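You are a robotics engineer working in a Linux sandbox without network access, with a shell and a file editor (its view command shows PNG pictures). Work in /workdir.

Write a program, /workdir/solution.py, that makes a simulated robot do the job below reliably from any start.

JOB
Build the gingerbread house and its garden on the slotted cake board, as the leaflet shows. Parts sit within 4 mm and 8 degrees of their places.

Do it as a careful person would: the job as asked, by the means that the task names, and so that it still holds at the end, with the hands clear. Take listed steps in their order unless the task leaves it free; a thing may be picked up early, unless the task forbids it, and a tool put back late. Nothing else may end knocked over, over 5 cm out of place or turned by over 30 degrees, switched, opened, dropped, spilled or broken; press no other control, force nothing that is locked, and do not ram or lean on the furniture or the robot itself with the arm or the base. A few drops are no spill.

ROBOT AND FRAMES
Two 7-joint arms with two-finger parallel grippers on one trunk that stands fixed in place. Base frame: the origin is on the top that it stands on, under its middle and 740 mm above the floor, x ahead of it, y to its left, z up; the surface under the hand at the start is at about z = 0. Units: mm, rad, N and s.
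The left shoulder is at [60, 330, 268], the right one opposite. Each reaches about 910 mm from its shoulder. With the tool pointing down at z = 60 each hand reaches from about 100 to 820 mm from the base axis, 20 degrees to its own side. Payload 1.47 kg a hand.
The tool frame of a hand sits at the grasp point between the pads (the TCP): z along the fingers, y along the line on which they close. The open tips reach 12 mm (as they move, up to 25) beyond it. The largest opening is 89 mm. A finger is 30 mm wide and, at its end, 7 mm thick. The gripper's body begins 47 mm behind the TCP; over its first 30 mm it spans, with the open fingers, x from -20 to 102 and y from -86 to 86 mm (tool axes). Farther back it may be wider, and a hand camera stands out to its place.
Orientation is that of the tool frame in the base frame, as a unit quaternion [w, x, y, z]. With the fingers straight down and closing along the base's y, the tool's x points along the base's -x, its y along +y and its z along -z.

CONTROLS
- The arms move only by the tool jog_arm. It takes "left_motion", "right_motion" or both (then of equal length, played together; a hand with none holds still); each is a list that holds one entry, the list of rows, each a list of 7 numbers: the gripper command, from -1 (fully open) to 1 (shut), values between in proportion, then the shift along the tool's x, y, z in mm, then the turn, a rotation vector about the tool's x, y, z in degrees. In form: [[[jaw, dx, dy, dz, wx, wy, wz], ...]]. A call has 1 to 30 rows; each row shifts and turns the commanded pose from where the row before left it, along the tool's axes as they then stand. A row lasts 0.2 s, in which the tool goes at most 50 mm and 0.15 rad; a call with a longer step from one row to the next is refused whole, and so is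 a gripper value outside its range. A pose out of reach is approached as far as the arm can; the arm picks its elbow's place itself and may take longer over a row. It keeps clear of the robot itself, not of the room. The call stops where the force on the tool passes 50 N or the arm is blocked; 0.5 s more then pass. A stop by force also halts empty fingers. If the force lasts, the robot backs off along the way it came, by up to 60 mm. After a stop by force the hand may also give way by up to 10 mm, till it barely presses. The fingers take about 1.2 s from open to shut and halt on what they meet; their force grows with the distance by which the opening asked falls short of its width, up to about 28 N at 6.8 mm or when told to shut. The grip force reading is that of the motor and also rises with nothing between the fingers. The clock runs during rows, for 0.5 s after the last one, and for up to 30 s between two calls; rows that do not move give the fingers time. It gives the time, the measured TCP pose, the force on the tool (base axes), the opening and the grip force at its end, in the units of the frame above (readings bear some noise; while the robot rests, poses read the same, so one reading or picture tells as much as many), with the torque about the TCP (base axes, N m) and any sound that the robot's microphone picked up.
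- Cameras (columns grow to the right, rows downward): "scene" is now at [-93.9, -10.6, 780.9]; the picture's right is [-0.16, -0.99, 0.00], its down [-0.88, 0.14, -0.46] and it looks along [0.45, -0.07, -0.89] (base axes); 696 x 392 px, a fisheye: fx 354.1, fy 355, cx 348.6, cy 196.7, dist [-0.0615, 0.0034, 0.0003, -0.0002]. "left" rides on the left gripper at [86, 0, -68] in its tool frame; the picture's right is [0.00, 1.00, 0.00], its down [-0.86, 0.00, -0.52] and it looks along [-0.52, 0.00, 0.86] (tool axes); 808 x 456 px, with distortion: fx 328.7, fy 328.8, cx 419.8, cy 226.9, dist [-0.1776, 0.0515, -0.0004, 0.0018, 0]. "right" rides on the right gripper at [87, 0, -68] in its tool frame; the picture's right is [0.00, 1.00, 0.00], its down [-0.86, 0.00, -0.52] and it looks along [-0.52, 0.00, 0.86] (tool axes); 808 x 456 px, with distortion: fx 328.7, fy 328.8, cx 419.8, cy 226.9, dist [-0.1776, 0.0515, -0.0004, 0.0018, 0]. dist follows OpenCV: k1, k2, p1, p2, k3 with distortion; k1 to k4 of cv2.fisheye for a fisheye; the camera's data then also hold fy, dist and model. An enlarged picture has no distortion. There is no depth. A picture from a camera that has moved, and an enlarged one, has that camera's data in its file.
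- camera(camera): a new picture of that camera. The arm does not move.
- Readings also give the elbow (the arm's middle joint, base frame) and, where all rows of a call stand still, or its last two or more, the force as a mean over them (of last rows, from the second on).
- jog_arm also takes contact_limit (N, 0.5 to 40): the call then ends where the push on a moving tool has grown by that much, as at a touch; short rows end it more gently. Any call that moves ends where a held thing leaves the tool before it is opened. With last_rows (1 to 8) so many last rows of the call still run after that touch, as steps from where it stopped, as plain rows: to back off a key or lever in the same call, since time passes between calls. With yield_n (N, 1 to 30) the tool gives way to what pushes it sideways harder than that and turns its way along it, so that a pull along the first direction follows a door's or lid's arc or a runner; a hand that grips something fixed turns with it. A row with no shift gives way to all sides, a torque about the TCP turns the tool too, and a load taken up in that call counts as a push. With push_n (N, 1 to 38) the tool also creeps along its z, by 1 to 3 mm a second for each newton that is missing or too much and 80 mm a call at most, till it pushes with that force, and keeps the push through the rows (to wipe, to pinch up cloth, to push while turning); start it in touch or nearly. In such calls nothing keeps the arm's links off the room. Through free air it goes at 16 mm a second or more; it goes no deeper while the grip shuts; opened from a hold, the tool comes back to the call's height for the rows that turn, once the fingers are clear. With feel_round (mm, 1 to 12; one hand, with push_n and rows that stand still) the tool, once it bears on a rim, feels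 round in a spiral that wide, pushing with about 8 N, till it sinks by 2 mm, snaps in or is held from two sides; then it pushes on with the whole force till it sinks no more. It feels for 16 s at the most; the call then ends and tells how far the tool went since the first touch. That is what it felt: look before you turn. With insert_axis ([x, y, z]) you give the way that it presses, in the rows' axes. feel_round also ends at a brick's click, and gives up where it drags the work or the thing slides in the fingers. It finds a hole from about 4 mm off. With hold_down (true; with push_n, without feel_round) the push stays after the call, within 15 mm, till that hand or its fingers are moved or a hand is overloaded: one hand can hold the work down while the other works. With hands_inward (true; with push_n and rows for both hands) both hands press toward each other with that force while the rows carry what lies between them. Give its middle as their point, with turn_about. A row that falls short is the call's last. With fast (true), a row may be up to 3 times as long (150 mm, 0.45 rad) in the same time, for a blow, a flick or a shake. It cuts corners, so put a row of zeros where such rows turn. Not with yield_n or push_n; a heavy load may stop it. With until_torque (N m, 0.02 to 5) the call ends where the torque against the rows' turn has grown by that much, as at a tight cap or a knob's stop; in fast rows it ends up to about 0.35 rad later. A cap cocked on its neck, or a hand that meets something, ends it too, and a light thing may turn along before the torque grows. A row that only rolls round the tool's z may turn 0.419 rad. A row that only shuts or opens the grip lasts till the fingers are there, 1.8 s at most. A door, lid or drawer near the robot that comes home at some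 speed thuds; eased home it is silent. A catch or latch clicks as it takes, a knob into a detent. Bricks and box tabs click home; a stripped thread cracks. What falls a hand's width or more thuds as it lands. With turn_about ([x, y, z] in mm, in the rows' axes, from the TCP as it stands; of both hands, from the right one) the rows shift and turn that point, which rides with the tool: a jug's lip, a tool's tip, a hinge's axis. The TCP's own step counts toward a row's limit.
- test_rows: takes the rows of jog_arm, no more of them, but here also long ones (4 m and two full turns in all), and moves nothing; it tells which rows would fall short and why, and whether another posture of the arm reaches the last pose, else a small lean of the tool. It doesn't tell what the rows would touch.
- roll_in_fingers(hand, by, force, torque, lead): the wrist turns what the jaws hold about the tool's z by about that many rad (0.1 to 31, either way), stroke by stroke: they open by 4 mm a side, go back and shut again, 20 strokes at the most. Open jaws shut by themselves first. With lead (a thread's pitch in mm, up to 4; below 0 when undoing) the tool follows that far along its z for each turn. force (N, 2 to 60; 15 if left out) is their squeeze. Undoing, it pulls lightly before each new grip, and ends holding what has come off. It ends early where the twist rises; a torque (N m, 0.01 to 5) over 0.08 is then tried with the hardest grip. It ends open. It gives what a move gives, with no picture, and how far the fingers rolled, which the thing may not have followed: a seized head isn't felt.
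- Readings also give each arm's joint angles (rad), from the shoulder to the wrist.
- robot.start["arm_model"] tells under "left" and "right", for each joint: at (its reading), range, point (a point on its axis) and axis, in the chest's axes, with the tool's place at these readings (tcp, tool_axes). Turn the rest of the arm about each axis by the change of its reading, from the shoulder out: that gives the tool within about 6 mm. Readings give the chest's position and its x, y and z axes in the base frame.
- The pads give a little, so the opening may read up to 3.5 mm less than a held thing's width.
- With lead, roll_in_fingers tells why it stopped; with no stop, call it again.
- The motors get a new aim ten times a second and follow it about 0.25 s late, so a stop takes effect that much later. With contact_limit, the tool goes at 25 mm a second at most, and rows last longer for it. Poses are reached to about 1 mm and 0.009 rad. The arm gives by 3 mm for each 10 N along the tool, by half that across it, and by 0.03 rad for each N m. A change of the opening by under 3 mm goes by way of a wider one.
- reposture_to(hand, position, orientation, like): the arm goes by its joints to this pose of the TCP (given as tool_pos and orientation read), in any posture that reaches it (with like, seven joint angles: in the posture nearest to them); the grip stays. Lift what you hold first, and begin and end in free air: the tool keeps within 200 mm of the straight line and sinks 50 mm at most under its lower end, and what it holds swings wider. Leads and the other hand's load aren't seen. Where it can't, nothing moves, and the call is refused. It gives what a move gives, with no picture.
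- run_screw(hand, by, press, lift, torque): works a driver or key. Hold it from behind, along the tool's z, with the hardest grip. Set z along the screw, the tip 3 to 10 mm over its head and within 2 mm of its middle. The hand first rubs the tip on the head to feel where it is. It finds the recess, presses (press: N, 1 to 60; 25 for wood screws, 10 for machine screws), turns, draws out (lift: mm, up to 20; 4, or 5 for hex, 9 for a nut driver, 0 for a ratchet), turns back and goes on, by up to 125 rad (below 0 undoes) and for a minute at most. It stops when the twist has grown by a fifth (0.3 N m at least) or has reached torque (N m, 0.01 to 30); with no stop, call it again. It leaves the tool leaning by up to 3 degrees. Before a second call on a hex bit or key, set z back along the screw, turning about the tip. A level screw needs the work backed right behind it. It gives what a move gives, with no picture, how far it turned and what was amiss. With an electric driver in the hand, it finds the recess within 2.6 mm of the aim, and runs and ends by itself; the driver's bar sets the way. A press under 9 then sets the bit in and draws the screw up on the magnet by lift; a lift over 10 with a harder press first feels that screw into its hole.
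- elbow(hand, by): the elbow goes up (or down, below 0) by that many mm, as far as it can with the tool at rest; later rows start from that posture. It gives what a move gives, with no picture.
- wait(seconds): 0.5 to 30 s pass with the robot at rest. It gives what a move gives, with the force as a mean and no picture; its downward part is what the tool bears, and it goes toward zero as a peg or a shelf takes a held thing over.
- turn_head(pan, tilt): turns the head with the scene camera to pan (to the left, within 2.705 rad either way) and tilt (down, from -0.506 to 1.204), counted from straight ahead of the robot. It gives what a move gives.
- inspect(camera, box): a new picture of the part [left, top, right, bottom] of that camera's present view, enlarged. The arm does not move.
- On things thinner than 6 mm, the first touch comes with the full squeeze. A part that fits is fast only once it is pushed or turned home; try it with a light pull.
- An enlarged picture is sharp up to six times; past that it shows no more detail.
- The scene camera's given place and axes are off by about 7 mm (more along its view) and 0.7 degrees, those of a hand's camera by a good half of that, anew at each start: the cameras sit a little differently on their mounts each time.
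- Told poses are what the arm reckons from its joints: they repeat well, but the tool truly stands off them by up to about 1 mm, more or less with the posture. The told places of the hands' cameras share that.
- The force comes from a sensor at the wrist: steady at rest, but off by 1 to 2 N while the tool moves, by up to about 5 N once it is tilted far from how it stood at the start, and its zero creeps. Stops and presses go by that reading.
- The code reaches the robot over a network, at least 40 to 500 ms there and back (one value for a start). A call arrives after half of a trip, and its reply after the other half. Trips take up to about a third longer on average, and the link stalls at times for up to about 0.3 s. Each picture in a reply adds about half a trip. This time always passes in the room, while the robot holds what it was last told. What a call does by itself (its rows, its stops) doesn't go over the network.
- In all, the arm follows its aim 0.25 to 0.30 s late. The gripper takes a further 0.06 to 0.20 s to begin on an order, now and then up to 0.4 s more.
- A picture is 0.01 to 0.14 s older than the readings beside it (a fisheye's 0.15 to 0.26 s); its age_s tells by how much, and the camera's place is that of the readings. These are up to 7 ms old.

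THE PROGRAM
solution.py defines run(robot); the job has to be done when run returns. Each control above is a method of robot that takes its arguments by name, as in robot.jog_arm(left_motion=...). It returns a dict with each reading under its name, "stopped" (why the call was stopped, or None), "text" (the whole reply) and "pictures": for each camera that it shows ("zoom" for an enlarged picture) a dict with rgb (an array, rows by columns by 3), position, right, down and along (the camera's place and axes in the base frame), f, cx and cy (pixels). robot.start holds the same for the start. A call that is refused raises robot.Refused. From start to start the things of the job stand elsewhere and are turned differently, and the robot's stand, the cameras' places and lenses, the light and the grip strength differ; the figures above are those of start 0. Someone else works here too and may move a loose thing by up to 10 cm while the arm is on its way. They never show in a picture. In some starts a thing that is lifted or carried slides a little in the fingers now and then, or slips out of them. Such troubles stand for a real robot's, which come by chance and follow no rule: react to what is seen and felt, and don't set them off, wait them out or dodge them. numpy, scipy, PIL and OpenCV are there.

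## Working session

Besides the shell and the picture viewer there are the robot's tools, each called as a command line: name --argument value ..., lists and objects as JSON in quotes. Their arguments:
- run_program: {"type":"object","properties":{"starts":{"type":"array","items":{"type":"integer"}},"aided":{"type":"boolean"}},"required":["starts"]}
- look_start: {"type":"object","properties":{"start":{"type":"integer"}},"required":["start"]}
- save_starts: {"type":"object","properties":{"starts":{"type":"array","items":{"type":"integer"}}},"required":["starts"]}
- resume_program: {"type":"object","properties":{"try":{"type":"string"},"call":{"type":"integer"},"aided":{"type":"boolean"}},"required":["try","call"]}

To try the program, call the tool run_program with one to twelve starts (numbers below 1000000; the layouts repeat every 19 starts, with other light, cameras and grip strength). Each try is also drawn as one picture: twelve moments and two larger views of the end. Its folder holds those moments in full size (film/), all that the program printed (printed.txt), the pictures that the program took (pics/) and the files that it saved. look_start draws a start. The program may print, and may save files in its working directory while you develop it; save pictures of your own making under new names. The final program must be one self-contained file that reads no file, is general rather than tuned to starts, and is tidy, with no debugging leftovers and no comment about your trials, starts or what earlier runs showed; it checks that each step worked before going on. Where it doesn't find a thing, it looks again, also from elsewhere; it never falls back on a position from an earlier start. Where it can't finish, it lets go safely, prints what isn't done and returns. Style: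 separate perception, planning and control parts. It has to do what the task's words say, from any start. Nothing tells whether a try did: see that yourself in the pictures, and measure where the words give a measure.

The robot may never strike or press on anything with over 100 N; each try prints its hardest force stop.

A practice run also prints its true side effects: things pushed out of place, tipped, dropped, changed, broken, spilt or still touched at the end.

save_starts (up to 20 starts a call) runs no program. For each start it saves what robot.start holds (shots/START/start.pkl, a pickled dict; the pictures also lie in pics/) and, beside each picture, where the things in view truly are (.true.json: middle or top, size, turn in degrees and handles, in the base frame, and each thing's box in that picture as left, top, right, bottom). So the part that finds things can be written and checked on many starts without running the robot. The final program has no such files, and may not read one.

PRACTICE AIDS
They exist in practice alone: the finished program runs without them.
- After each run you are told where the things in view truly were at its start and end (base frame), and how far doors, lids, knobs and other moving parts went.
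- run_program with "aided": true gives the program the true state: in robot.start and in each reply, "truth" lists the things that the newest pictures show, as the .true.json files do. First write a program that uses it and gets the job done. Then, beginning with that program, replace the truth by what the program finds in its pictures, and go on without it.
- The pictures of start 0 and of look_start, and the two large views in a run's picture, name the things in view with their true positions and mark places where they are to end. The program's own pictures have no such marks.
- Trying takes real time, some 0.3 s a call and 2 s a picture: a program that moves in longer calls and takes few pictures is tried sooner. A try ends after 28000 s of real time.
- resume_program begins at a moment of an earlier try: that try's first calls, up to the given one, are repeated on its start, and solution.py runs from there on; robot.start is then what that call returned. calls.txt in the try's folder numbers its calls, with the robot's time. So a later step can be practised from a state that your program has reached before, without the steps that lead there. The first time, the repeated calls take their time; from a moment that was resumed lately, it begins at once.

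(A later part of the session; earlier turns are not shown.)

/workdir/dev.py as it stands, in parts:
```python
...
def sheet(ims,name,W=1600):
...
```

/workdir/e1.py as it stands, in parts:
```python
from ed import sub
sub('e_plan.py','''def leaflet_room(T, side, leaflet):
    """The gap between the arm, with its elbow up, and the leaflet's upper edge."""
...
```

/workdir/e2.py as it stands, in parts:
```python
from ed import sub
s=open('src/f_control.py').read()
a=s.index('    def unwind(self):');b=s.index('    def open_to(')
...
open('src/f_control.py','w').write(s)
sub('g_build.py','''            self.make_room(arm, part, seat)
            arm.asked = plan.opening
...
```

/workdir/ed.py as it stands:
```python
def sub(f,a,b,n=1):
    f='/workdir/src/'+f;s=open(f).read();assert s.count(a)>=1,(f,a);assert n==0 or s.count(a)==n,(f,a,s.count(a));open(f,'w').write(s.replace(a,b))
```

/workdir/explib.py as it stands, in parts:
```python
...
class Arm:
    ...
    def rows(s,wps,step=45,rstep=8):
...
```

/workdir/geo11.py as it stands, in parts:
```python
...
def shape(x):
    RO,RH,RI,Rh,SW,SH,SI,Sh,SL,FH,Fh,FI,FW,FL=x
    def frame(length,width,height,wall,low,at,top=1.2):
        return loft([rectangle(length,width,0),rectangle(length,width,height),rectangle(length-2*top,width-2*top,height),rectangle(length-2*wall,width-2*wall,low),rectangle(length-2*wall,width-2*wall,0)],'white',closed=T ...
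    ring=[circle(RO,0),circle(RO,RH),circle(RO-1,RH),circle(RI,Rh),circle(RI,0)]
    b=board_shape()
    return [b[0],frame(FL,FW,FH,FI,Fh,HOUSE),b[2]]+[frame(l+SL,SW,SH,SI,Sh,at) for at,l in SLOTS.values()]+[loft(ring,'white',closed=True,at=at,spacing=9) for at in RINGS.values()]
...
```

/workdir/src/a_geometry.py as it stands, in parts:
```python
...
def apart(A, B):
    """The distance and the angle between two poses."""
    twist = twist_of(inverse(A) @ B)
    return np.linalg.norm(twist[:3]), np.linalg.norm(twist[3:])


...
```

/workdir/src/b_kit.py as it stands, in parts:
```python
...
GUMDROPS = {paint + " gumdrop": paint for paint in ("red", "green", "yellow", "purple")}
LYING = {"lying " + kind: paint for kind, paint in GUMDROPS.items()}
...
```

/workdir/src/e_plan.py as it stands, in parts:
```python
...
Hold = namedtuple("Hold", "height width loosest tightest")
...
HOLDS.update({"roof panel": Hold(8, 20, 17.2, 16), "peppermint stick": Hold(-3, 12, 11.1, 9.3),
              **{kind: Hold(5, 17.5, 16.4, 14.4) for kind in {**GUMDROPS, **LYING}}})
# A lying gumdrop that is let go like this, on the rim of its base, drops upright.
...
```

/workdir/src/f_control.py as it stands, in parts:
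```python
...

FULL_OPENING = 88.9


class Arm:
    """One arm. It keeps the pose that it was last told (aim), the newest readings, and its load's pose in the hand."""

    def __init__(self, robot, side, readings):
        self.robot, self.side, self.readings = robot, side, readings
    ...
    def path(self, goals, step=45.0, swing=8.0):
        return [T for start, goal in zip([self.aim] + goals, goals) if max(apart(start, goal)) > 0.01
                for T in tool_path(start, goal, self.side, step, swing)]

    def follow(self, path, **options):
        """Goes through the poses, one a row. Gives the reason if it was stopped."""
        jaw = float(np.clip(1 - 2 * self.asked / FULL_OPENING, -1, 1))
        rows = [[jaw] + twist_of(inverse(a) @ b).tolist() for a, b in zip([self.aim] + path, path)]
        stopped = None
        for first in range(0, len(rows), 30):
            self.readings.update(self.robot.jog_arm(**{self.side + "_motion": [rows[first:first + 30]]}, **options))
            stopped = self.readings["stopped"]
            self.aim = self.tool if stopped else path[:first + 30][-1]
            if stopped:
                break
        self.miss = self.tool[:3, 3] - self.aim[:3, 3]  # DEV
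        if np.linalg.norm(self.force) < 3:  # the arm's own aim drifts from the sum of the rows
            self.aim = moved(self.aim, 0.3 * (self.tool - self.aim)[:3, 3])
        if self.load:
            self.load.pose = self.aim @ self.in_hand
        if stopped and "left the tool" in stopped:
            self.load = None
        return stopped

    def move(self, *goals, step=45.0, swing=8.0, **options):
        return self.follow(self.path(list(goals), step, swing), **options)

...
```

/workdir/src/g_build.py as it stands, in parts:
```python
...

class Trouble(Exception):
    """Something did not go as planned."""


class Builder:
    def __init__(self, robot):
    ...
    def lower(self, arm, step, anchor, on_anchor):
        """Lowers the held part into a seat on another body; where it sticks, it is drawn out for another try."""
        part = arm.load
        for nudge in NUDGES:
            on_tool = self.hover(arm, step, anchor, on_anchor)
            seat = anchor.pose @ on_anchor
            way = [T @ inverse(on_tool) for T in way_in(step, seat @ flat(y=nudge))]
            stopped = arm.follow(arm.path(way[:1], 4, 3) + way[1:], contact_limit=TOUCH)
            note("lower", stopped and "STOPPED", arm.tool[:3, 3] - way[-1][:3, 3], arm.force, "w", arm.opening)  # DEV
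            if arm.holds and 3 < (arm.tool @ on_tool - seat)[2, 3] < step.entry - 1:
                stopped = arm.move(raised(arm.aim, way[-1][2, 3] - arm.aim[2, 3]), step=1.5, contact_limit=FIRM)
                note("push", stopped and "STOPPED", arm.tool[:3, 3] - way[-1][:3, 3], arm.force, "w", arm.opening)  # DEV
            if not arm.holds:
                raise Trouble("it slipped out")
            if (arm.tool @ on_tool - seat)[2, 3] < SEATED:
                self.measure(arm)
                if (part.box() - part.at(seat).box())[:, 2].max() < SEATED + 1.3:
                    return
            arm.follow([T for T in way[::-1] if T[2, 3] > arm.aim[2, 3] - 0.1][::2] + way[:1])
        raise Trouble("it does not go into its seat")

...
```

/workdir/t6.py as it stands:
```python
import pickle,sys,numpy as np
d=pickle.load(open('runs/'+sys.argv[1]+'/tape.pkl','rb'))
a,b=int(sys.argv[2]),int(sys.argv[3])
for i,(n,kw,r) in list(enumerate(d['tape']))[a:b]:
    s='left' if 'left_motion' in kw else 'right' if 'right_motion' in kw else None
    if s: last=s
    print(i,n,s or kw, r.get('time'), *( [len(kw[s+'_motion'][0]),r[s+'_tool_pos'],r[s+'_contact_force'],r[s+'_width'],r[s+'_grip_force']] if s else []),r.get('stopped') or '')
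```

```bash
cd /workdir && awk -v pat="purple" '/^=====/{on=($0~pat)} on' runs/040_start231/log.txt | grep -v "^fits\|^aside\|guess\|^settle\|^travel" | cut -c1-190 | head -90
```

```text
===== purple gumdrop 865.00
righting [381.41 187.55   0.  ] [10.62  7.28  8.69   inf   inf   inf  7.34 13.02   inf]
plan left grip [-0.    0.   29.59  0.   -0.    0.  ] open 35.50 cost 1.28
pre#95 [-0.22 -0.51  0.01  0.   -0.   -0.02] agree [(0.93, 48)] 
down None [-0.55 -0.28  0.71] [-0.1 -0.5 -0.1]
pre#96 [ 0.06  0.1   0.07  0.   -0.    0.  ] agree [(0.93, 48)] 
grip 16.40 16.80 2.40 9.70 [-0.1 -0.2 -0.2]
RETRY it did not come along
gumdrop purple gumdrop [385. 186.] 1.21 3.00
  standing 0.47 [(0.48, 46), (0.22, 48), (0.67, 46)]
  other 0.50 [-0.25  0.07  0.97] [ 0.25 -0.25  1.16]
  other 0.68 [ 1.   -0.02  0.02] [ 0.97 -0.1  -1.91]
  other 0.66 [1.   0.05 0.09] [ 0.92 -0.06 -1.85]
  other 0.41 [ 0.29  0.93 -0.2 ] [ 1.99 -1.09 -1.7 ]
  other 0.97 [-1.    0.03 -0.04] [-1.99 -0.03 -1.95]
sized purple gumdrop [383.96 187.7    8.37] [-1.    0.03 -0.04] [240, 241, 242]
righting [384.06 187.7    0.  ] [ 10.69   7.31   8.78    inf    inf 441.07   7.34  13.23    inf]
plan left grip [-0.    0.   29.59  0.   -0.    0.  ] open 35.50 cost 1.29
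pre#99 [-0.33 -0.66 -0.04  0.03  0.    0.08] agree [(0.93, 48)] 
down None [-0.01 -0.47  0.16] [-0.2 -0.6  0. ]
pre#100 [ 0.19  0.14 -0.05 -0.    0.    0.  ] agree [(0.92, 47)] 
grip 16.40 17.30 1.20 1.40 [-0.1 -0.6 -0.1]
grip 16.27 16.80 2.40 2.30 [-0.2 -0.4 -0.1]
held#101 [ 1.55 -0.54 -0.09 -0.05 -2.8  -0.  ] agree [(0.86, 23), (0.69, 7), (0.56, 3)] 
lower None [-0.22 -0.16  0.15] [ 0.  -0.4 -0.2] w 16.80
held#102 [ 0.42 -0.18 -0.27 -0.01 -0.82  0.  ] agree [(0.86, 23), (0.71, 8), (0.56, 3)] 
gumdrop purple gumdrop [385. 186.] 1.21 3.00
  standing 0.40 [(0.48, 46), (0.35, 48), (0.35, 46)]
  other 0.45 [0.   0.36 0.93] [ 0.27 -0.93  1.35]
  other 0.85 [0.78 0.61 0.11] [ 2.07  0.02 -1.84]
  other 0.97 [ 0.7   0.71 -0.04] [ 2.07  0.01 -1.9 ]
sized purple gumdrop [383.62 187.92   8.38] [ 0.7   0.71 -0.04] [254, 255, 256]
righting [383.55 187.85   0.  ] [ 10.6    7.28   8.69    inf    inf 443.05   7.34  13.02   7.27]
plan left grip [12.29  0.   30.79  0.   30.    0.  ] open 35.50 cost 7.27
pre#104 [ 0.27 -1.07 -0.04  0.05 -0.   -0.02] agree [(0.93, 52)] 
down None [-0.02 -0.45 -0.26] [-0.5 -0.7 -0.4]
pre#105 [ 0.14  0.1  -0.02  0.    0.    0.  ] agree [(0.93, 52)] 
grip 16.40 16.30 1.10 1.00 [-0.7 -0.9  0. ]
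grip 16.27 16.80 1.10 0.20 [-0.6 -0.9 -0.3]
grip 16.13 16.30 1.90 2.00 [-0.5 -0.7 -0.5]
held#106 [-1.94 -0.75  0.72 -0.08  3.43  0.02] agree [(0.5, 22), (0.71, 8), (0.33, 0)] 
lower None [0.02 0.65 0.17] [-1.7  1.  -1.1] w 16.30
held#107 [-0.31 -0.23 -0.32 -0.03 -0.56  0.01] agree [(0.41, 23), (0.76, 11), (0.33, 0)] 
gumdrop purple gumdrop [385. 186.] 1.15 3.00
  standing 0.97 [(0.92, 46), (0.93, 48), (0.92, 46)]
sized purple gumdrop [383.69 187.44   9.8 ] [-0.  0.  1.] [268, 269, 270]
plan left grip [-0.    0.   29.59  0.   -0.    0.  ] open 35.50 cost 5.57
pre#109 [-0.06 -0.41 -0.01  0.    0.    0.  ] agree [(0.92, 46)] 
down None [0.05 0.18 0.33] [-0.1 -0.4 -0.1]
pre#110 [-0.09 -0.12 -0.05  0.   -0.    0.  ] agree [(0.92, 46)] 
grip 16.40 17.30 1.20 0.50 [-0.2 -0.4 -0.1]
grip 16.27 17.30 1.00 0.70 [-0.2 -0.5 -0.1]
grip 16.13 16.80 1.70 2.10 [-0.1 -0.6 -0.2]
held#111 [ 0.53 -0.59  0.1  -0.03 -1.26 -0.  ] agree [(0.68, 19), (0.67, 6), (0.33, 0)] 
lower None [ 0.01 -0.37  0.18] [-0.1 -0.6 -0.2] w 16.80
held#112 [ 0.52  0.11 -0.33 -0.02 -1.17 -0.  ] agree [(0.59, 11), (0.29, 1), (0.33, 0)] 
  standing 0.90 [(0.85, 33), (0.81, 25), (0.85, 33)]
placed#113 [ 0.06  0.26  0.09 -0.    0.   -0.  ] agree [(0.85, 33), (0.81, 25), (0.85, 33)] 
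cpu 104.51 calls 656 shots 281
```

```bash
cd /workdir && python3 t6.py 040_start231 539 556; cat t19.py t20.py; python3 t20.py 040 placed
```

```text
539 jog_arm right 899.5 6 [382.0, -229.3, 302.3] [0.1, 0.3, 0.1] 88.3 0.1 
540 jog_arm left 903.3 14 [386.8, 186.8, 77.7] [-0.2, -0.2, 0.2] 35.5 0.2 
541 jog_arm right 905.8 4 [381.1, -94.5, 301.2] [0.3, 0.2, 0.3] 88.3 0.2 
542 camera {'camera': 'left'} None 
543 jog_arm left 907.5 1 [387.6, 187.6, 50.6] [-0.1, -0.4, 0.0] 35.5 0.0 
544 jog_arm left 909.4 5 [387.0, 187.7, 30.3] [-0.1, -0.5, -0.1] 35.5 0.2 
545 camera {'camera': 'left'} None 
546 jog_arm left 911.6 1 [387.2, 187.7, 30.5] [0.1, -0.3, -0.1] 16.8 9.7 
547 wait {'seconds': 0.5} 912.9 
548 jog_arm left 913.9 4 [387.0, 187.7, 30.4] [-0.2, -0.3, -0.2] 16.8 2.1 stopped in row 1 (left hand): the held thing left the tool; the commanded pose is now the measured one
549 camera {'camera': 'left'} None 
550 camera {'camera': 'right'} None 
551 camera {'camera': 'scene'} None 
552 jog_arm left 917.0 1 [387.1, 187.7, 30.3] [0.0, -0.3, -0.2] 26.9 0.1 
553 jog_arm left 918.5 3 [387.1, 187.9, 77.7] [0.0, -0.6, -0.1] 26.9 0.0 
554 jog_arm right 921.8 12 [599.6, -225.4, 328.3] [0.0, 0.3, 0.2] 88.3 0.0 
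555 jog_arm left 924.5 8 [599.8, 214.0, 328.6] [0.4, -0.7, 0.5] 88.8 0.1 
import pickle,glob,sys,numpy as np
for run in sorted(glob.glob('runs/'+sys.argv[1]+'*')):
    d=pickle.load(open(run+'/tape.pkl','rb'));T=d['tape'];seen=set()
    for s in d['snaps']:
        if s['tag'].startswith('pre') and 'gum' in s['tag'] and s['tag'] not in seen:
            side=s['views'][0]['camera']
            for k in range(s['calls'],min(s['calls']+5,len(T)-2)):
                m=T[k][1].get(side+'_motion')
                if T[k][0]=='camera': break
                if m and m[0][0][0]>0.6 and T[k+1][0]=='wait':
                    seen.add(s['tag']);t0=[T[j][2]['time'] for j in range(k-3,k) if T[j][2].get('time')][-1]
                    print(run[-3:],s['tag'][4:7],k,'dt %.1f'%(T[k][2]['time']-t0),*[(T[j][2][side+'_width'],T[j][2][side+'_grip_force'],T[j][2][side+'_contact_force'][2]) for j in (k,k+1,k+2)],'z',T[k][2][side+'_tool_pos'][2], [l for l in T[k][2]['text'].split('\n') if 'heard' in l]);break
# sheet of gumdrop crops: python3 t20.py PREFIX pre|placed [view index]
from dev import *
import sys
ims=[]
vi=int(sys.argv[3]) if len(sys.argv)>3 else 0
for run in sorted(glob.glob('runs/'+sys.argv[1]+'*')):
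    try: d=pickle.load(open(run+'/tape.pkl','rb'))
    except: continue
    files=[f for f in sorted(glob.glob(run+"/pics/*.png"),key=lambda f:int(os.path.basename(f).split("_")[0])) if "/000_" not in f]
    pics=[p for n,kw,r in d['tape'][1:] for p in r['pictures'].values()]
    last={}
    for k,s in enumerate(d['snaps']):
        if s['tag'].startswith(sys.argv[2]) and 'gumdrop' in s['tag'] and (sys.argv[2]!='pre' or s['tag'] not in last): last[s['tag']]=k
    for tag,k in last.items():
        s=d['snaps'][k];w=s['views'][vi]
        v=View(dict(pics[w['number']-1],rgb=cv2.imread(files[w['number']-1])[:,:,::-1]),w['camera']);v.pose=w['pose']
        P=[P for n,P in s['parts'] if n==tag.split(' ',1)[1]][0];m=apply(P,(0,0,8));u=v.project(m);r=20*v.scale(m)
        M=np.array([[65/r,0,65-u[0]*65/r],[0,65/r,65-u[1]*65/r]])
        im=cv2.warpAffine(v.raw,M,(130,130),flags=cv2.INTER_CUBIC);cv2.putText(im,f'{run[14:]} {k}',(2,12),0,.42,(255,255,255),1);ims.append(im)
sheet(ims,'s',1570)Traceback (most recent call last):
  File "/workdir/t20.py", line 16, in <module>
    v=View(dict(pics[w['number']-1],rgb=cv2.imread(files[w['number']-1])[:,:,::-1]),w['camera']);v.pose=w['pose']
                                                   ~~~~~^^^^^^^^^^^^^^^
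IndexError: list index out of range
```

```bash
cd /workdir && grep "^grip\|^=====" runs/039_start231/log.txt | awk '/^=====/{printf "\n%s %s:",$2,$3; next}{printf " (%s %s %s %s)",$2,$3,$5,$4}'; ls runs/040_start231/pics | tail -8; python3 - <<'EOF'
import cv2,glob,os,numpy as np
fs=sorted(glob.glob('/workdir/runs/040_start231/pics/*.png'),key=lambda f:int(os.path.basename(f).split('_')[0]))
print(fs[-16:])
EOF
```

```text
window gable: (6.80 7.20 0.10 0.10) (6.73 7.20 0.70 0.60) (6.65 6.70 1.60 2.80)
door gable: (6.80 7.70 0.20 0.00) (6.73 7.70 0.10 0.10) (6.65 6.70 2.10 2.60)
side wall: (6.80 7.70 0.00 0.50) (6.73 6.70 1.10 1.00) (6.65 6.70 0.80 0.60) (6.58 6.70 0.90 0.60) (6.51 6.70 1.60 1.70)
side wall: (6.80 7.70 0.00 0.00) (6.73 7.20 0.00 0.10) (6.65 6.70 1.20 1.00) (6.58 6.70 2.40 2.50)
heart 250.20: (6.80 6.70 1.40 1.00) (6.73 6.70 2.70 2.30)
door 298.20: (6.80 7.20 2.20 2.40)
roof panel: (17.20 19.20 5.70 5.80)
roof panel: (17.20 19.20 6.00 5.10)
peppermint stick: (11.10 11.50 1.30 2.10) (10.98 11.50 2.50 3.20)
tree foot: (6.80 7.20 0.20 0.20) (6.73 6.70 2.10 2.40)
tree foot: (6.80 6.70 2.80 2.90)
tree top: (6.80 6.70 2.70 2.50)
tree top: (6.80 7.70 0.00 0.00) (6.73 7.20 0.00 0.10) (6.65 6.70 1.40 1.80) (6.58 6.70 2.30 2.80)
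fence 660.20: (6.80 7.20 0.00 0.10) (6.73 7.20 0.80 0.70) (6.65 6.70 2.10 2.10)
fence 705.20: (6.80 6.70 2.30 2.40)
red gumdrop: (16.40 17.30 1.70 1.30) (16.27 17.30 1.80 2.00)
green gumdrop: (16.40 17.30 2.40 2.60)
yellow gumdrop: (16.40 17.30 0.70 0.60) (16.27 16.80 1.60 1.60)
purple gumdrop:702_zoom.json
702_zoom.png
706_left.json
706_left.png
707_zoom.json
707_zoom.png
708_zoom.json
708_zoom.png
['/workdir/runs/040_start231/pics/675_right.png', '/workdir/runs/040_start231/pics/676_zoom.png', '/workdir/runs/040_start231/pics/677_zoom.png', '/workdir/runs/040_start231/pics/678_zoom.png', '/workdir/runs/040_start231/pics/679_zoom.png', '/workdir/runs/040_start231/pics/682_left.png', '/workdir/runs/040_start231/pics/685_left.png', '/workdir/runs/040_start231/pics/696_left.png', '/workdir/runs/040_start231/pics/697_zoom.png', '/workdir/runs/040_start231/pics/698_zoom.png', '/workdir/runs/040_start231/pics/700_left.png', '/workdir/runs/040_start231/pics/701_zoom.png', '/workdir/runs/040_start231/pics/702_zoom.png', '/workdir/runs/040_start231/pics/706_left.png', '/workdir/runs/040_start231/pics/707_zoom.png', '/workdir/runs/040_start231/pics/708_zoom.png']
```

```bash
cd /workdir && python3 - <<'EOF'
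from dev import *
ims=[]
for f,box in (('706_left',(330,230,510,400)),('682_left',(330,230,510,400)),('708_zoom',None),('679_zoom',None)):
    im=cv2.imread(f'runs/040_start231/pics/{f}.png')[:,:,::-1]
    if box: im=cv2.resize(im[box[1]:box[3],box[0]:box[2]],None,fx=2.6,fy=2.6,interpolation=cv2.INTER_CUBIC)
    else:
        h,w=im.shape[:2];im=cv2.resize(im[h//2-80:h//2+80,w//2-110:w//2+110],None,fx=2.6,fy=2.6,interpolation=cv2.INTER_CUBIC)
    ims.append(np.ascontiguousarray(im))
sheet(ims,'s',1200)
EOF
```

```text
(no output)
```

View /workdir/v/s.png

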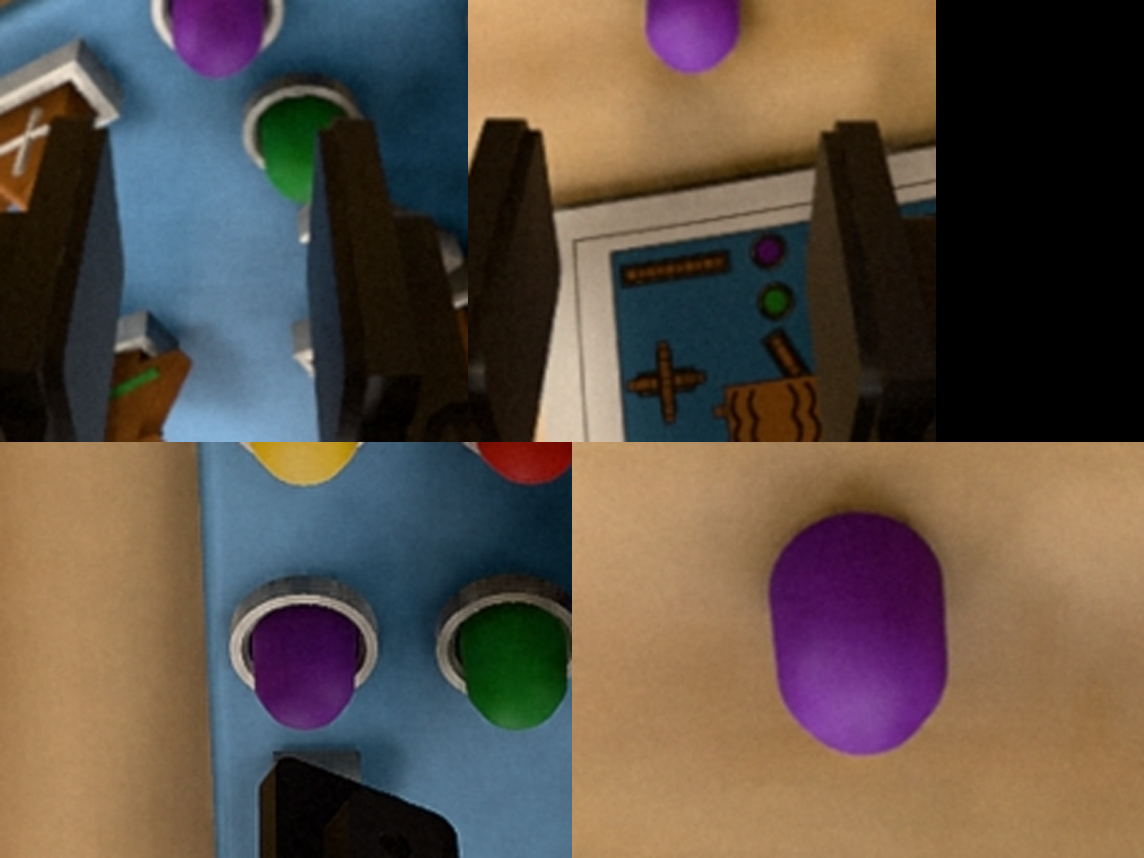

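```bash
cd /workdir && cat > /tmp/e3.py <<'EOF'
import sys; sys.path.insert(0,'/workdir')
from ed import sub
sub('e_plan.py','''**{kind: Hold(5, 17.5, 16.4, 14.4) for kind in {**GUMDROPS, **LYING}}})''','''**{kind: Hold(5, 17.5, 16.55, 14.6) for kind in GUMDROPS},
              **{kind: Hold(5, 17.8, 16.8, 14.8) for kind in LYING}})''')
sub('f_control.py','''            self.readings.update(self.robot.jog_arm(**{self.side + "_motion": [rows[first:first + 30]]}, **options))
''','''            try:
                self.readings.update(self.robot.jog_arm(**{self.side + "_motion": [rows[first:first + 30]]}, **options))
            except self.robot.Refused as refusal:
                raise Trouble(f"a move was refused ({refusal})") from refusal
''')
sub('f_control.py','''FULL_OPENING = 88.9

''','''FULL_OPENING = 88.9


class Trouble(Exception):
    """Something did not go as planned."""

''')
sub('g_build.py','''class Trouble(Exception):
    """Something did not go as planned."""


''','')
sub('g_build.py','''            arm.follow([T for T in way[::-1] if T[2, 3] > arm.aim[2, 3] - 0.1][::2] + way[:1])
''','''            reached = np.argmin([sum(apart(arm.aim, T)) for T in way])
            arm.move(*way[:reached][::-2], way[0])
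''')
EOF
python3 /tmp/e3.py && python3 build.py && cat st3.py
```

```text
import glob,sys,re,numpy as np
for run in sorted(glob.glob('runs/'+sys.argv[1]+'*')):
    kind=None;ev=[];grips=[];n=0;lows=0
    for l in open(run+'/log.txt'):
        if l.startswith('====='): kind=l[6:].rsplit(' ',1)[0];n+=1
        if l.startswith('grip'):
            a=[float(x) for x in l.split()[1:4]];grips.append(a[2])
            if a[2]>12: ev.append(f'LATCH {kind} {a[2]}')
        if l.startswith('lower'): lows+=1
        m=re.match(r'(held|placed|pre|stock)#(\d+) \[([^\]]*)\]',l)
        if m:
            t=np.array(m[3].split(),float)
            if np.linalg.norm(t[:3])>{'held':3,'placed':2.3,'pre':3.5,'stock':0}[m[1]] or np.linalg.norm(t[3:])>3.5: ev.append(f'{m[1]}#{m[2]} {kind} {t.round(1)}'.replace('  ',' '))
        if l.startswith(('RETRY','HEARD','BOARD','Trace')) or l.startswith('down STOP'): ev.append(f'{kind}: {l.strip()[:80]}')
    print(run[5:],'steps',n,'closes',len(grips),'lowerings',lows,*['\n     '+e for e in ev])
```

run_program --starts '[228,229,230,232,233,234,235,236,237,250]' --aided true

```text
start 228: the program ran to its end; ended at 721 s after 602 calls; force stops 0; side effects: none; picture: runs/041_start228/film.png
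truly, at the start (base frame, mm): slotted cake board middle [496.0, 48.0, 12.0], turned 93.0 degrees; gingerbread door gable middle [435.0, -235.0, 56.0], turned 90.0 degrees; gingerbread window gable middle [390.0, -235.0, 56.0], turned 90.0 degrees; gingerbread side wall middle [480.0, -291.0, 34.0], turned 90.0 degrees; gingerbread roof panel middle [581.0, -291.0, 15.0], turned 90.0 degrees; gingerbread tree foot middle [435.0, 305.0, 35.0], turned 90.0 degrees; gingerbread tree top middle [390.0, 305.0, 43.0], turned 90.0 degrees; gingerbread fence middle [480.0, 301.0, 23.0], turned 90.0 degrees; gingerbread side wall middle [480.0, -179.0, 34.0], turned 90.0 degrees; gingerbread roof panel middle [581.0, -179.0, 15.0], turned 90.0 degrees; gingerbread tree foot middle [435.0, 405.0, 35.0], turned 90.0 degrees; gingerbread tree top middle [390.0, 405.0, 43.0], turned 90.0 degrees; gingerbread fence middle [480.0, 409.0, 23.0], turned 90.0 degrees; gingerbread door middle [525.0, 305.0, 28.0], turned 90.0 degrees; gingerbread heart middle [525.0, 405.0, 27.0], turned 90.0 degrees; peppermint stick middle [573.0, 355.0, 17.0], turned 0.0 degrees
truly, at the end (base frame, mm): slotted cake board middle [496.0, 48.0, 12.0], turned 93.0 degrees; gingerbread door gable middle [493.0, 48.0, 64.0], turned 94.0 degrees; gingerbread window gable middle [400.0, 42.0, 64.0], turned 94.0 degrees; gingerbread roof panel middle [448.0, 6.0, 101.0], turned 94.0 degrees; gingerbread tree foot middle [488.0, -61.0, 43.0], turned 93.0 degrees; gingerbread tree top middle [488.0, -60.0, 63.0], turned -176.0 degrees; gingerbread fence middle [598.0, -40.0, 31.0], turned 93.0 degrees; gingerbread side wall middle [450.0, -6.0, 42.0], turned 4.0 degrees; gingerbread roof panel middle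 [444.0, 85.0, 101.0], turned 94.0 degrees; gingerbread tree foot middle [510.0, 158.0, 43.0], turned -87.0 degrees; gingerbread tree top middle [510.0, 158.0, 63.0], turned 3.0 degrees; gingerbread fence middle [587.0, 148.0, 31.0], turned -87.0 degrees; gingerbread door middle [521.0, 75.0, 36.0], turned -152.0 degrees; gingerbread heart middle [544.0, -19.0, 35.0], turned -87.0 degrees; peppermint stick middle [446.0, 45.0, 126.0], turned 94.0 degrees; red gumdrop middle [561.0, 27.0, 22.0], turned 143.0 degrees
RETRY it is not where it was
The house and its garden are built.

start 229: the program ran to its end; ended at 719 s after 591 calls; force stops 0; side effects: none; picture: runs/041_start229/film.png
truly, at the start (base frame, mm): slotted cake board middle [535.0, -40.0, 12.0], turned 90.0 degrees; gingerbread door gable middle [472.0, -338.0, 56.0], turned 94.0 degrees; gingerbread window gable middle [427.0, -340.0, 56.0], turned 94.0 degrees; gingerbread side wall middle [521.0, -391.0, 34.0], turned 94.0 degrees; gingerbread roof panel middle [621.0, -384.0, 15.0], turned 94.0 degrees; gingerbread tree foot middle [476.0, 199.0, 35.0], turned 93.0 degrees; gingerbread tree top middle [431.0, 197.0, 43.0], turned 93.0 degrees; gingerbread fence middle [521.0, 198.0, 23.0], turned 93.0 degrees; gingerbread side wall middle [514.0, -279.0, 34.0], turned 94.0 degrees; gingerbread roof panel middle [615.0, -273.0, 15.0], turned 94.0 degrees; gingerbread tree foot middle [470.0, 299.0, 35.0], turned 93.0 degrees; gingerbread tree top middle [425.0, 296.0, 43.0], turned 93.0 degrees; gingerbread fence middle [515.0, 306.0, 23.0], turned 93.0 degrees; gingerbread door middle [566.0, 205.0, 28.0], turned 93.0 degrees; gingerbread heart middle [560.0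, 305.0, 27.0], turned 93.0 degrees; peppermint stick middle [611.0, 258.0, 17.0], turned 3.0 degrees
truly, at the end (base frame, mm): slotted cake board middle [535.0, -40.0, 12.0], turned 90.0 degrees; gingerbread door gable middle [532.0, -40.0, 64.0], turned -90.0 degrees; gingerbread window gable middle [438.0, -40.0, 64.0], turned -90.0 degrees; gingerbread roof panel middle [483.0, -79.0, 101.0], turned 90.0 degrees; gingerbread tree foot middle [520.0, -148.0, 43.0], turned 90.0 degrees; gingerbread tree top middle [520.0, -148.0, 63.0], turned -180.0 degrees; gingerbread fence middle [631.0, -134.0, 31.0], turned 90.0 degrees; gingerbread side wall middle [486.0, -92.0, 42.0], turned 0.0 degrees; gingerbread roof panel middle [485.0, 0.0, 101.0], turned 90.0 degrees; gingerbread tree foot middle [555.0, 68.0, 43.0], turned 90.0 degrees; gingerbread tree top middle [555.0, 68.0, 63.0], turned 179.0 degrees; gingerbread fence middle [631.0, 54.0, 31.0], turned 90.0 degrees; gingerbread door middle [561.0, -15.0, 36.0], turned -155.0 degrees; gingerbread heart middle [578.0, -110.0, 35.0], turned 90.0 degrees; peppermint stick middle [485.0, -40.0, 126.0], turned 90.0 degrees; red gumdrop middle [598.0, -66.0, 22.0], turned 24.0 degrees
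The house and its garden are built.

start 230: the program ran to its end; ended at 848 s after 639 calls; force stops 0; side effects: none; picture: runs/041_start230/film.png
truly, at the start (base frame, mm): slotted cake board middle [519.0, 1.0, 12.0], turned 86.0 degrees; gingerbread door gable middle [435.0, -285.0, 56.0], turned 90.0 degrees; gingerbread window gable middle [390.0, -285.0, 56.0], turned 90.0 degrees; gingerbread side wall middle [480.0, -341.0, 34.0], turned 90.0 degrees; gingerbread roof panel middle [581.0, -341.0, 15.0], turned 90.0 degrees; gingerbread tree foot middle [435.0, 255.0, 35.0], turned 90.0 degrees; gingerbread tree top middle [390.0, 255.0, 43.0], turned 90.0 degrees; gingerbread fence middle [480.0, 251.0, 23.0], turned 90.0 degrees; gingerbread side wall middle [480.0, -229.0, 34.0], turned 90.0 degrees; gingerbread roof panel middle [581.0, -229.0, 15.0], turned 90.0 degrees; gingerbread tree foot middle [435.0, 355.0, 35.0], turned 90.0 degrees; gingerbread tree top middle [390.0, 355.0, 43.0], turned 90.0 degrees; gingerbread fence middle [480.0, 359.0, 23.0], turned 90.0 degrees; gingerbread door middle [525.0, 255.0, 28.0], turned 90.0 degrees; gingerbread heart middle [525.0, 355.0, 27.0], turned 90.0 degrees; peppermint stick middle [573.0, 305.0, 17.0], turned 0.0 degrees
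truly, at the end (base frame, mm): slotted cake board middle [519.0, 1.0, 12.0], turned 86.0 degrees; gingerbread door gable middle [516.0, 1.0, 65.0], turned 86.0 degrees; gingerbread window gable middle [423.0, 8.0, 64.0], turned 86.0 degrees; gingerbread roof panel middle [466.0, -35.0, 101.0], turned 86.0 degrees; gingerbread tree foot middle [497.0, -106.0, 43.0], turned 86.0 degrees; gingerbread tree top middle [497.0, -106.0, 63.0], turned 176.0 degrees; gingerbread fence middle [608.0, -99.0, 31.0], turned 86.0 degrees; gingerbread side wall middle [466.0, -47.0, 42.0], turned -4.0 degrees; gingerbread roof panel middle [474.0, 44.0, 101.0], turned 86.0 degrees; gingerbread tree foot middle [547.0, 107.0, 43.0], turned -94.0 degrees; gingerbread tree top middle [547.0, 107.0, 63.0], turned -5.0 degrees; gingerbread fence middle [621.0, 88.0, 31.0], turned -94.0 degrees; gingerbread door middle [547.0, 24.0, 36.0], turned -159.0 degrees; gingerbread heart middle [558.0, -72.0, 35.0], turned -94.0 degrees; peppermint stick middle [469.0, 5.0, 126.0], turned 85.0 degrees; red gumdrop middle [580.0, -29.0, 22.0], turned 180.0 degrees
RETRY it does not sit in its place
The house and its garden are built.

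start 232: the program ran to its end; ended at 700 s after 560 calls; force stops 0; side effects: none; picture: runs/041_start232/film.png
truly, at the start (base frame, mm): slotted cake board middle [493.0, -4.0, 12.0], turned 89.0 degrees; gingerbread door gable middle [435.0, -285.0, 56.0], turned 90.0 degrees; gingerbread window gable middle [390.0, -285.0, 56.0], turned 90.0 degrees; gingerbread side wall middle [480.0, -341.0, 34.0], turned 90.0 degrees; gingerbread roof panel middle [581.0, -341.0, 15.0], turned 90.0 degrees; gingerbread tree foot middle [420.0, 238.0, 35.0], turned 93.0 degrees; gingerbread tree top middle [375.0, 236.0, 43.0], turned 93.0 degrees; gingerbread fence middle [465.0, 237.0, 23.0], turned 93.0 degrees; gingerbread side wall middle [480.0, -229.0, 34.0], turned 90.0 degrees; gingerbread roof panel middle [581.0, -229.0, 15.0], turned 90.0 degrees; gingerbread tree foot middle [414.0, 338.0, 35.0], turned 93.0 degrees; gingerbread tree top middle [369.0, 336.0, 43.0], turned 93.0 degrees; gingerbread fence middle [459.0, 345.0, 23.0], turned 93.0 degrees; gingerbread door middle [510.0, 243.0, 28.0], turned 93.0 degrees; gingerbread heart middle [504.0, 343.0, 27.0], turned 93.0 degrees; peppermint stick middle [555.0, 296.0, 17.0], turned 3.0 degrees
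truly, at the end (base frame, mm): slotted cake board middle [493.0, -4.0, 12.0], turned 89.0 degrees; gingerbread door gable middle [490.0, -4.0, 64.0], turned 89.0 degrees; gingerbread window gable middle [397.0, -2.0, 64.0], turned 89.0 degrees; gingerbread roof panel middle [442.0, -43.0, 101.0], turned 89.0 degrees; gingerbread tree foot middle [476.0, -111.0, 43.0], turned 89.0 degrees; gingerbread tree top middle [476.0, -111.0, 63.0], turned 179.0 degrees; gingerbread fence middle [588.0, -100.0, 31.0], turned 89.0 degrees; gingerbread side wall middle [443.0, -54.0, 42.0], turned -1.0 degrees; gingerbread roof panel middle [444.0, 37.0, 101.0], turned 89.0 degrees; gingerbread tree foot middle [516.0, 104.0, 43.0], turned 89.0 degrees; gingerbread tree top middle [515.0, 104.0, 63.0], turned 178.0 degrees; gingerbread fence middle [591.0, 88.0, 31.0], turned 89.0 degrees; gingerbread door middle [520.0, 21.0, 36.0], turned -156.0 degrees; gingerbread heart middle [535.0, -75.0, 35.0], turned 88.0 degrees; peppermint stick middle [443.0, -3.0, 126.0], turned -91.0 degrees; red gumdrop middle [556.0, -31.0, 22.0], turned -154.0 degrees
The house and its garden are built.

start 233: the program ran to its end; ended at 794 s after 613 calls; force stops 0; side effects: none; picture: runs/041_start233/film.png
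truly, at the start (base frame, mm): slotted cake board middle [539.0, -48.0, 12.0], turned 89.0 degrees; gingerbread door gable middle [471.0, -340.0, 56.0], turned 91.0 degrees; gingerbread window gable middle [426.0, -341.0, 56.0], turned 91.0 degrees; gingerbread side wall middle [517.0, -395.0, 34.0], turned 91.0 degrees; gingerbread roof panel middle [618.0, -393.0, 15.0], turned 91.0 degrees; gingerbread tree foot middle [485.0, 205.0, 35.0], turned 90.0 degrees; gingerbread tree top middle [440.0, 205.0, 43.0], turned 90.0 degrees; gingerbread fence middle [530.0, 201.0, 23.0], turned 90.0 degrees; gingerbread side wall middle [515.0, -283.0, 34.0], turned 91.0 degrees; gingerbread roof panel middle [616.0, -281.0, 15.0], turned 91.0 degrees; gingerbread tree foot middle [485.0, 305.0, 35.0], turned 90.0 degrees; gingerbread tree top middle [440.0, 305.0, 43.0], turned 90.0 degrees; gingerbread fence middle [530.0, 309.0, 23.0], turned 90.0 degrees; gingerbread door middle [575.0, 205.0, 28.0], turned 90.0 degrees; gingerbread heart middle [575.0, 305.0, 27.0], turned 90.0 degrees; peppermint stick middle [623.0, 255.0, 17.0], turned 1.0 degrees
truly, at the end (base frame, mm): slotted cake board middle [539.0, -48.0, 12.0], turned 89.0 degrees; gingerbread door gable middle [535.0, -48.0, 64.0], turned -91.0 degrees; gingerbread window gable middle [442.0, -47.0, 64.0], turned -91.0 degrees; gingerbread roof panel middle [488.0, -87.0, 101.0], turned 89.0 degrees; gingerbread tree foot middle [522.0, -156.0, 43.0], turned 89.0 degrees; gingerbread tree top middle [522.0, -156.0, 63.0], turned 179.0 degrees; gingerbread fence middle [633.0, -145.0, 31.0], turned 89.0 degrees; gingerbread side wall middle [488.0, -99.0, 42.0], turned -1.0 degrees; gingerbread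 roof panel middle [489.0, -8.0, 101.0], turned 89.0 degrees; gingerbread tree foot middle [561.0, 59.0, 43.0], turned 88.0 degrees; gingerbread tree top middle [561.0, 59.0, 63.0], turned 178.0 degrees; gingerbread fence middle [637.0, 44.0, 31.0], turned 89.0 degrees; gingerbread door middle [565.0, -24.0, 36.0], turned -157.0 degrees; gingerbread heart middle [581.0, -119.0, 35.0], turned 89.0 degrees; peppermint stick middle [487.0, -48.0, 126.0], turned 89.0 degrees; red gumdrop middle [601.0, -75.0, 22.0], turned 141.0 degrees
The house and its garden are built.

start 234: the program ran to its end; ended at 896 s after 608 calls; force stops 0; side effects: none; picture: runs/041_start234/film.png
truly, at the start (base frame, mm): slotted cake board middle [499.0, 12.0, 12.0], turned 86.0 degrees; gingerbread door gable middle [423.0, -280.0, 56.0], turned 88.0 degrees; gingerbread window gable middle [378.0, -278.0, 56.0], turned 88.0 degrees; gingerbread side wall middle [466.0, -337.0, 34.0], turned 88.0 degrees; gingerbread roof panel middle [567.0, -340.0, 15.0], turned 88.0 degrees; gingerbread tree foot middle [435.0, 255.0, 35.0], turned 90.0 degrees; gingerbread tree top middle [390.0, 255.0, 43.0], turned 90.0 degrees; gingerbread fence middle [480.0, 251.0, 23.0], turned 90.0 degrees; gingerbread side wall middle [469.0, -225.0, 34.0], turned 88.0 degrees; gingerbread roof panel middle [570.0, -228.0, 15.0], turned 88.0 degrees; gingerbread tree foot middle [435.0, 355.0, 35.0], turned 90.0 degrees; gingerbread tree top middle [390.0, 355.0, 43.0], turned 90.0 degrees; gingerbread fence middle [480.0, 359.0, 23.0], turned 90.0 degrees; gingerbread door middle [525.0, 255.0, 28.0], turned 90.0 degrees; gingerbread heart middle [525.0, 355.0, 27.0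], turned 90.0 degrees; peppermint stick middle [573.0, 305.0, 17.0], turned 1.0 degrees
truly, at the end (base frame, mm): slotted cake board middle [499.0, 12.0, 12.0], turned 86.0 degrees; gingerbread door gable middle [495.0, 12.0, 64.0], turned 86.0 degrees; gingerbread window gable middle [402.0, 19.0, 64.0], turned 86.0 degrees; gingerbread roof panel middle [445.0, -24.0, 101.0], turned 86.0 degrees; gingerbread tree foot middle [476.0, -95.0, 43.0], turned 86.0 degrees; gingerbread tree top middle [476.0, -95.0, 63.0], turned 177.0 degrees; gingerbread fence middle [588.0, -89.0, 31.0], turned 86.0 degrees; gingerbread side wall middle [446.0, -36.0, 42.0], turned -3.0 degrees; gingerbread roof panel middle [452.0, 55.0, 101.0], turned 86.0 degrees; gingerbread tree foot middle [526.0, 118.0, 43.0], turned 86.0 degrees; gingerbread tree top middle [525.0, 118.0, 63.0], turned -5.0 degrees; gingerbread fence middle [601.0, 99.0, 31.0], turned -94.0 degrees; gingerbread door middle [526.0, 35.0, 36.0], turned -159.0 degrees; gingerbread heart middle [537.0, -61.0, 35.0], turned -94.0 degrees; peppermint stick middle [448.0, 16.0, 126.0], turned -94.0 degrees; red gumdrop middle [560.0, -19.0, 22.0], turned -154.0 degrees
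The house and its garden are built.

start 235: the program ran to its end; ended at 1088 s after 621 calls; force stops 0; side effects: none; picture: runs/041_start235/film.png
truly, at the start (base frame, mm): slotted cake board middle [560.0, -36.0, 12.0], turned 86.0 degrees; gingerbread door gable middle [493.0, -339.0, 56.0], turned 91.0 degrees; gingerbread window gable middle [448.0, -340.0, 56.0], turned 91.0 degrees; gingerbread side wall middle [539.0, -394.0, 34.0], turned 91.0 degrees; gingerbread roof panel middle [640.0, -391.0, 15.0], turned 91.0 degrees; gingerbread tree foot middle [483.0, 210.0, 35.0], turned 88.0 degrees; gingerbread tree top middle [438.0, 211.0, 43.0], turned 88.0 degrees; gingerbread fence middle [528.0, 204.0, 23.0], turned 88.0 degrees; gingerbread side wall middle [536.0, -282.0, 34.0], turned 91.0 degrees; gingerbread roof panel middle [637.0, -279.0, 15.0], turned 91.0 degrees; gingerbread tree foot middle [487.0, 310.0, 35.0], turned 88.0 degrees; gingerbread tree top middle [442.0, 311.0, 43.0], turned 88.0 degrees; gingerbread fence middle [532.0, 312.0, 23.0], turned 88.0 degrees; gingerbread door middle [573.0, 206.0, 28.0], turned 88.0 degrees; gingerbread heart middle [577.0, 306.0, 27.0], turned 88.0 degrees; peppermint stick middle [623.0, 254.0, 17.0], turned -2.0 degrees
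truly, at the end (base frame, mm): slotted cake board middle [560.0, -36.0, 12.0], turned 86.0 degrees; gingerbread door gable middle [557.0, -35.0, 64.0], turned -94.0 degrees; gingerbread window gable middle [464.0, -29.0, 64.0], turned -94.0 degrees; gingerbread roof panel middle [508.0, -72.0, 101.0], turned 86.0 degrees; gingerbread tree foot middle [537.0, -142.0, 43.0], turned 86.0 degrees; gingerbread tree top middle [537.0, -142.0, 63.0], turned 176.0 degrees; gingerbread fence middle [649.0, -137.0, 31.0], turned 86.0 degrees; gingerbread side wall middle [507.0, -84.0, 42.0], turned -4.0 degrees; gingerbread roof panel middle [511.0, 8.0, 101.0], turned 86.0 degrees; gingerbread tree foot middle [588.0, 70.0, 43.0], turned 85.0 degrees; gingerbread tree top middle [588.0, 70.0, 63.0], turned 175.0 degrees; gingerbread fence middle [663.0, 51.0, 31.0], turned 86.0 degrees; gingerbread door middle [588.0, -13.0, 36.0], turned -159.0 degrees; gingerbread heart middle [598.0, -109.0, 35.0], turned 86.0 degrees; peppermint stick middle [511.0, -32.0, 126.0], turned 86.0 degrees; red gumdrop middle [620.0, -66.0, 22.0], turned -174.0 degrees
RETRY it is not where it was
The house and its garden are built.

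start 236: the program ran to its end; ended at 867 s after 619 calls; force stops 0; side effects: none; picture: runs/041_start236/film.png
truly, at the start (base frame, mm): slotted cake board middle [535.0, -90.0, 12.0], turned 90.0 degrees; gingerbread door gable middle [481.0, -386.0, 56.0], turned 88.0 degrees; gingerbread window gable middle [436.0, -385.0, 56.0], turned 88.0 degrees; gingerbread side wall middle [524.0, -444.0, 34.0], turned 88.0 degrees; gingerbread roof panel middle [625.0, -447.0, 15.0], turned 88.0 degrees; gingerbread tree foot middle [485.0, 155.0, 35.0], turned 90.0 degrees; gingerbread tree top middle [440.0, 155.0, 43.0], turned 90.0 degrees; gingerbread fence middle [530.0, 151.0, 23.0], turned 90.0 degrees; gingerbread side wall middle [528.0, -332.0, 34.0], turned 88.0 degrees; gingerbread roof panel middle [628.0, -335.0, 15.0], turned 88.0 degrees; gingerbread tree foot middle [485.0, 255.0, 35.0], turned 90.0 degrees; gingerbread tree top middle [440.0, 255.0, 43.0], turned 90.0 degrees; gingerbread fence middle [530.0, 259.0, 23.0], turned 90.0 degrees; gingerbread door middle [575.0, 155.0, 28.0], turned 90.0 degrees; gingerbread heart middle [575.0, 255.0, 27.0], turned 90.0 degrees; peppermint stick middle [623.0, 205.0, 17.0], turned 0.0 degrees
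truly, at the end (base frame, mm): slotted cake board middle [535.0, -90.0, 12.0], turned 90.0 degrees; gingerbread door gable middle [532.0, -90.0, 64.0], turned -90.0 degrees; gingerbread window gable middle [439.0, -90.0, 64.0], turned -90.0 degrees; gingerbread roof panel middle [487.0, -130.0, 101.0], turned 90.0 degrees; gingerbread tree foot middle [520.0, -198.0, 43.0], turned 90.0 degrees; gingerbread tree top middle [520.0, -198.0, 63.0], turned 180.0 degrees; gingerbread fence middle [631.0, -184.0, 31.0], turned 90.0 degrees; gingerbread side wall middle [485.0, -142.0, 42.0], turned 0.0 degrees; gingerbread roof panel middle [486.0, -50.0, 101.0], turned 90.0 degrees; gingerbread tree foot middle [555.0, 18.0, 43.0], turned 90.0 degrees; gingerbread tree top middle [555.0, 18.0, 63.0], turned 179.0 degrees; gingerbread fence middle [631.0, 4.0, 31.0], turned 90.0 degrees; gingerbread door middle [561.0, -65.0, 36.0], turned -155.0 degrees; gingerbread heart middle [578.0, -160.0, 35.0], turned 90.0 degrees; peppermint stick middle [484.0, -90.0, 126.0], turned 90.0 degrees; red gumdrop middle [598.0, -116.0, 22.0], turned 25.0 degrees
The house and its garden are built.

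start 237: the program ran to its end; ended at 1005 s after 615 calls; force stops 0; side effects: none; picture: runs/041_start237/film.png
truly, at the start (base frame, mm): slotted cake board middle [497.0, -34.0, 12.0], turned 86.0 degrees; gingerbread door gable middle [435.0, -335.0, 56.0], turned 90.0 degrees; gingerbread window gable middle [390.0, -335.0, 56.0], turned 90.0 degrees; gingerbread side wall middle [480.0, -391.0, 34.0], turned 90.0 degrees; gingerbread roof panel middle [581.0, -391.0, 15.0], turned 90.0 degrees; gingerbread tree foot middle [435.0, 205.0, 35.0], turned 90.0 degrees; gingerbread tree top middle [390.0, 205.0, 43.0], turned 90.0 degrees; gingerbread fence middle [480.0, 201.0, 23.0], turned 90.0 degrees; gingerbread side wall middle [480.0, -279.0, 34.0], turned 90.0 degrees; gingerbread roof panel middle [581.0, -279.0, 15.0], turned 90.0 degrees; gingerbread tree foot middle [435.0, 305.0, 35.0], turned 90.0 degrees; gingerbread tree top middle [390.0, 305.0, 43.0], turned 90.0 degrees; gingerbread fence middle [480.0, 309.0, 23.0], turned 90.0 degrees; gingerbread door middle [525.0, 205.0, 28.0], turned 90.0 degrees; gingerbread heart middle [525.0, 305.0, 27.0], turned 90.0 degrees; peppermint stick middle [573.0, 255.0, 17.0], turned 180.0 degrees
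truly, at the end (base frame, mm): slotted cake board middle [497.0, -34.0, 12.0], turned 86.0 degrees; gingerbread door gable middle [494.0, -33.0, 64.0], turned -94.0 degrees; gingerbread window gable middle [400.0, -27.0, 64.0], turned -94.0 degrees; gingerbread roof panel middle [444.0, -70.0, 101.0], turned 86.0 degrees; gingerbread tree foot middle [474.0, -140.0, 43.0], turned 86.0 degrees; gingerbread tree top middle [473.0, -140.0, 63.0], turned 176.0 degrees; gingerbread fence middle [586.0, -134.0, 31.0], turned 86.0 degrees; gingerbread side wall middle [443.0, -81.0, 42.0], turned -4.0 degrees; gingerbread roof panel middle [450.0, 10.0, 101.0], turned 86.0 degrees; gingerbread tree foot middle [524.0, 72.0, 43.0], turned 86.0 degrees; gingerbread tree top middle [524.0, 72.0, 63.0], turned 175.0 degrees; gingerbread fence middle [600.0, 53.0, 31.0], turned 86.0 degrees; gingerbread door middle [525.0, -11.0, 36.0], turned -159.0 degrees; gingerbread heart middle [535.0, -107.0, 35.0], turned 86.0 degrees; peppermint stick middle [447.0, -30.0, 126.0], turned -94.0 degrees; red gumdrop middle [558.0, -64.0, 22.0], turned 99.0 degrees
The house and its garden are built.

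start 250: the program ran to its end; ended at 1031 s after 767 calls; force stops 0; side effects: none; picture: runs/041_start250/film.png
truly, at the start (base frame, mm): slotted cake board middle [549.0, -7.0, 12.0], turned 91.0 degrees; gingerbread door gable middle [485.0, -285.0, 56.0], turned 90.0 degrees; gingerbread window gable middle [440.0, -285.0, 56.0], turned 90.0 degrees; gingerbread side wall middle [530.0, -341.0, 34.0], turned 90.0 degrees; gingerbread roof panel middle [631.0, -341.0, 15.0], turned 90.0 degrees; gingerbread tree foot middle [485.0, 255.0, 35.0], turned 90.0 degrees; gingerbread tree top middle [440.0, 255.0, 43.0], turned 90.0 degrees; gingerbread fence middle [530.0, 251.0, 23.0], turned 90.0 degrees; gingerbread side wall middle [530.0, -229.0, 34.0], turned 90.0 degrees; gingerbread roof panel middle [631.0, -229.0, 15.0], turned 90.0 degrees; gingerbread tree foot middle [485.0, 355.0, 35.0], turned 90.0 degrees; gingerbread tree top middle [440.0, 355.0, 43.0], turned 90.0 degrees; gingerbread fence middle [530.0, 359.0, 23.0], turned 90.0 degrees; gingerbread door middle [575.0, 255.0, 28.0], turned 90.0 degrees; gingerbread heart middle [575.0, 355.0, 27.0], turned 90.0 degrees; peppermint stick middle [623.0, 305.0, 17.0], turned 0.0 degrees
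truly, at the end (base frame, mm): slotted cake board middle [549.0, -7.0, 12.0], turned 91.0 degrees; gingerbread door gable middle [546.0, -7.0, 64.0], turned 91.0 degrees; gingerbread window gable middle [452.0, -8.0, 64.0], turned 91.0 degrees; gingerbread roof panel middle [500.0, -47.0, 101.0], turned 91.0 degrees; gingerbread tree foot middle [535.0, -115.0, 43.0], turned 91.0 degrees; gingerbread tree top middle [535.0, -115.0, 63.0], turned -179.0 degrees; gingerbread fence middle [647.0, -99.0, 31.0], turned 91.0 degrees; gingerbread side wall middle [500.0, -59.0, 42.0], turned 1.0 degrees; gingerbread roof panel middle [498.0, 32.0, 101.0], turned 91.0 degrees; gingerbread tree foot middle [567.0, 101.0, 43.0], turned -89.0 degrees; gingerbread tree top middle [567.0, 101.0, 63.0], turned 1.0 degrees; gingerbread fence middle [644.0, 88.0, 31.0], turned -90.0 degrees; gingerbread door middle [575.0, 19.0, 36.0], turned -154.0 degrees; gingerbread heart middle [593.0, -76.0, 35.0], turned -89.0 degrees; peppermint stick middle [498.0, -7.0, 126.0], turned 91.0 degrees; red gumdrop middle [612.0, -32.0, 22.0], turned -151.0 degrees
RETRY it did not come along
RETRY it does not sit in its place
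The house and its garden are built.
```

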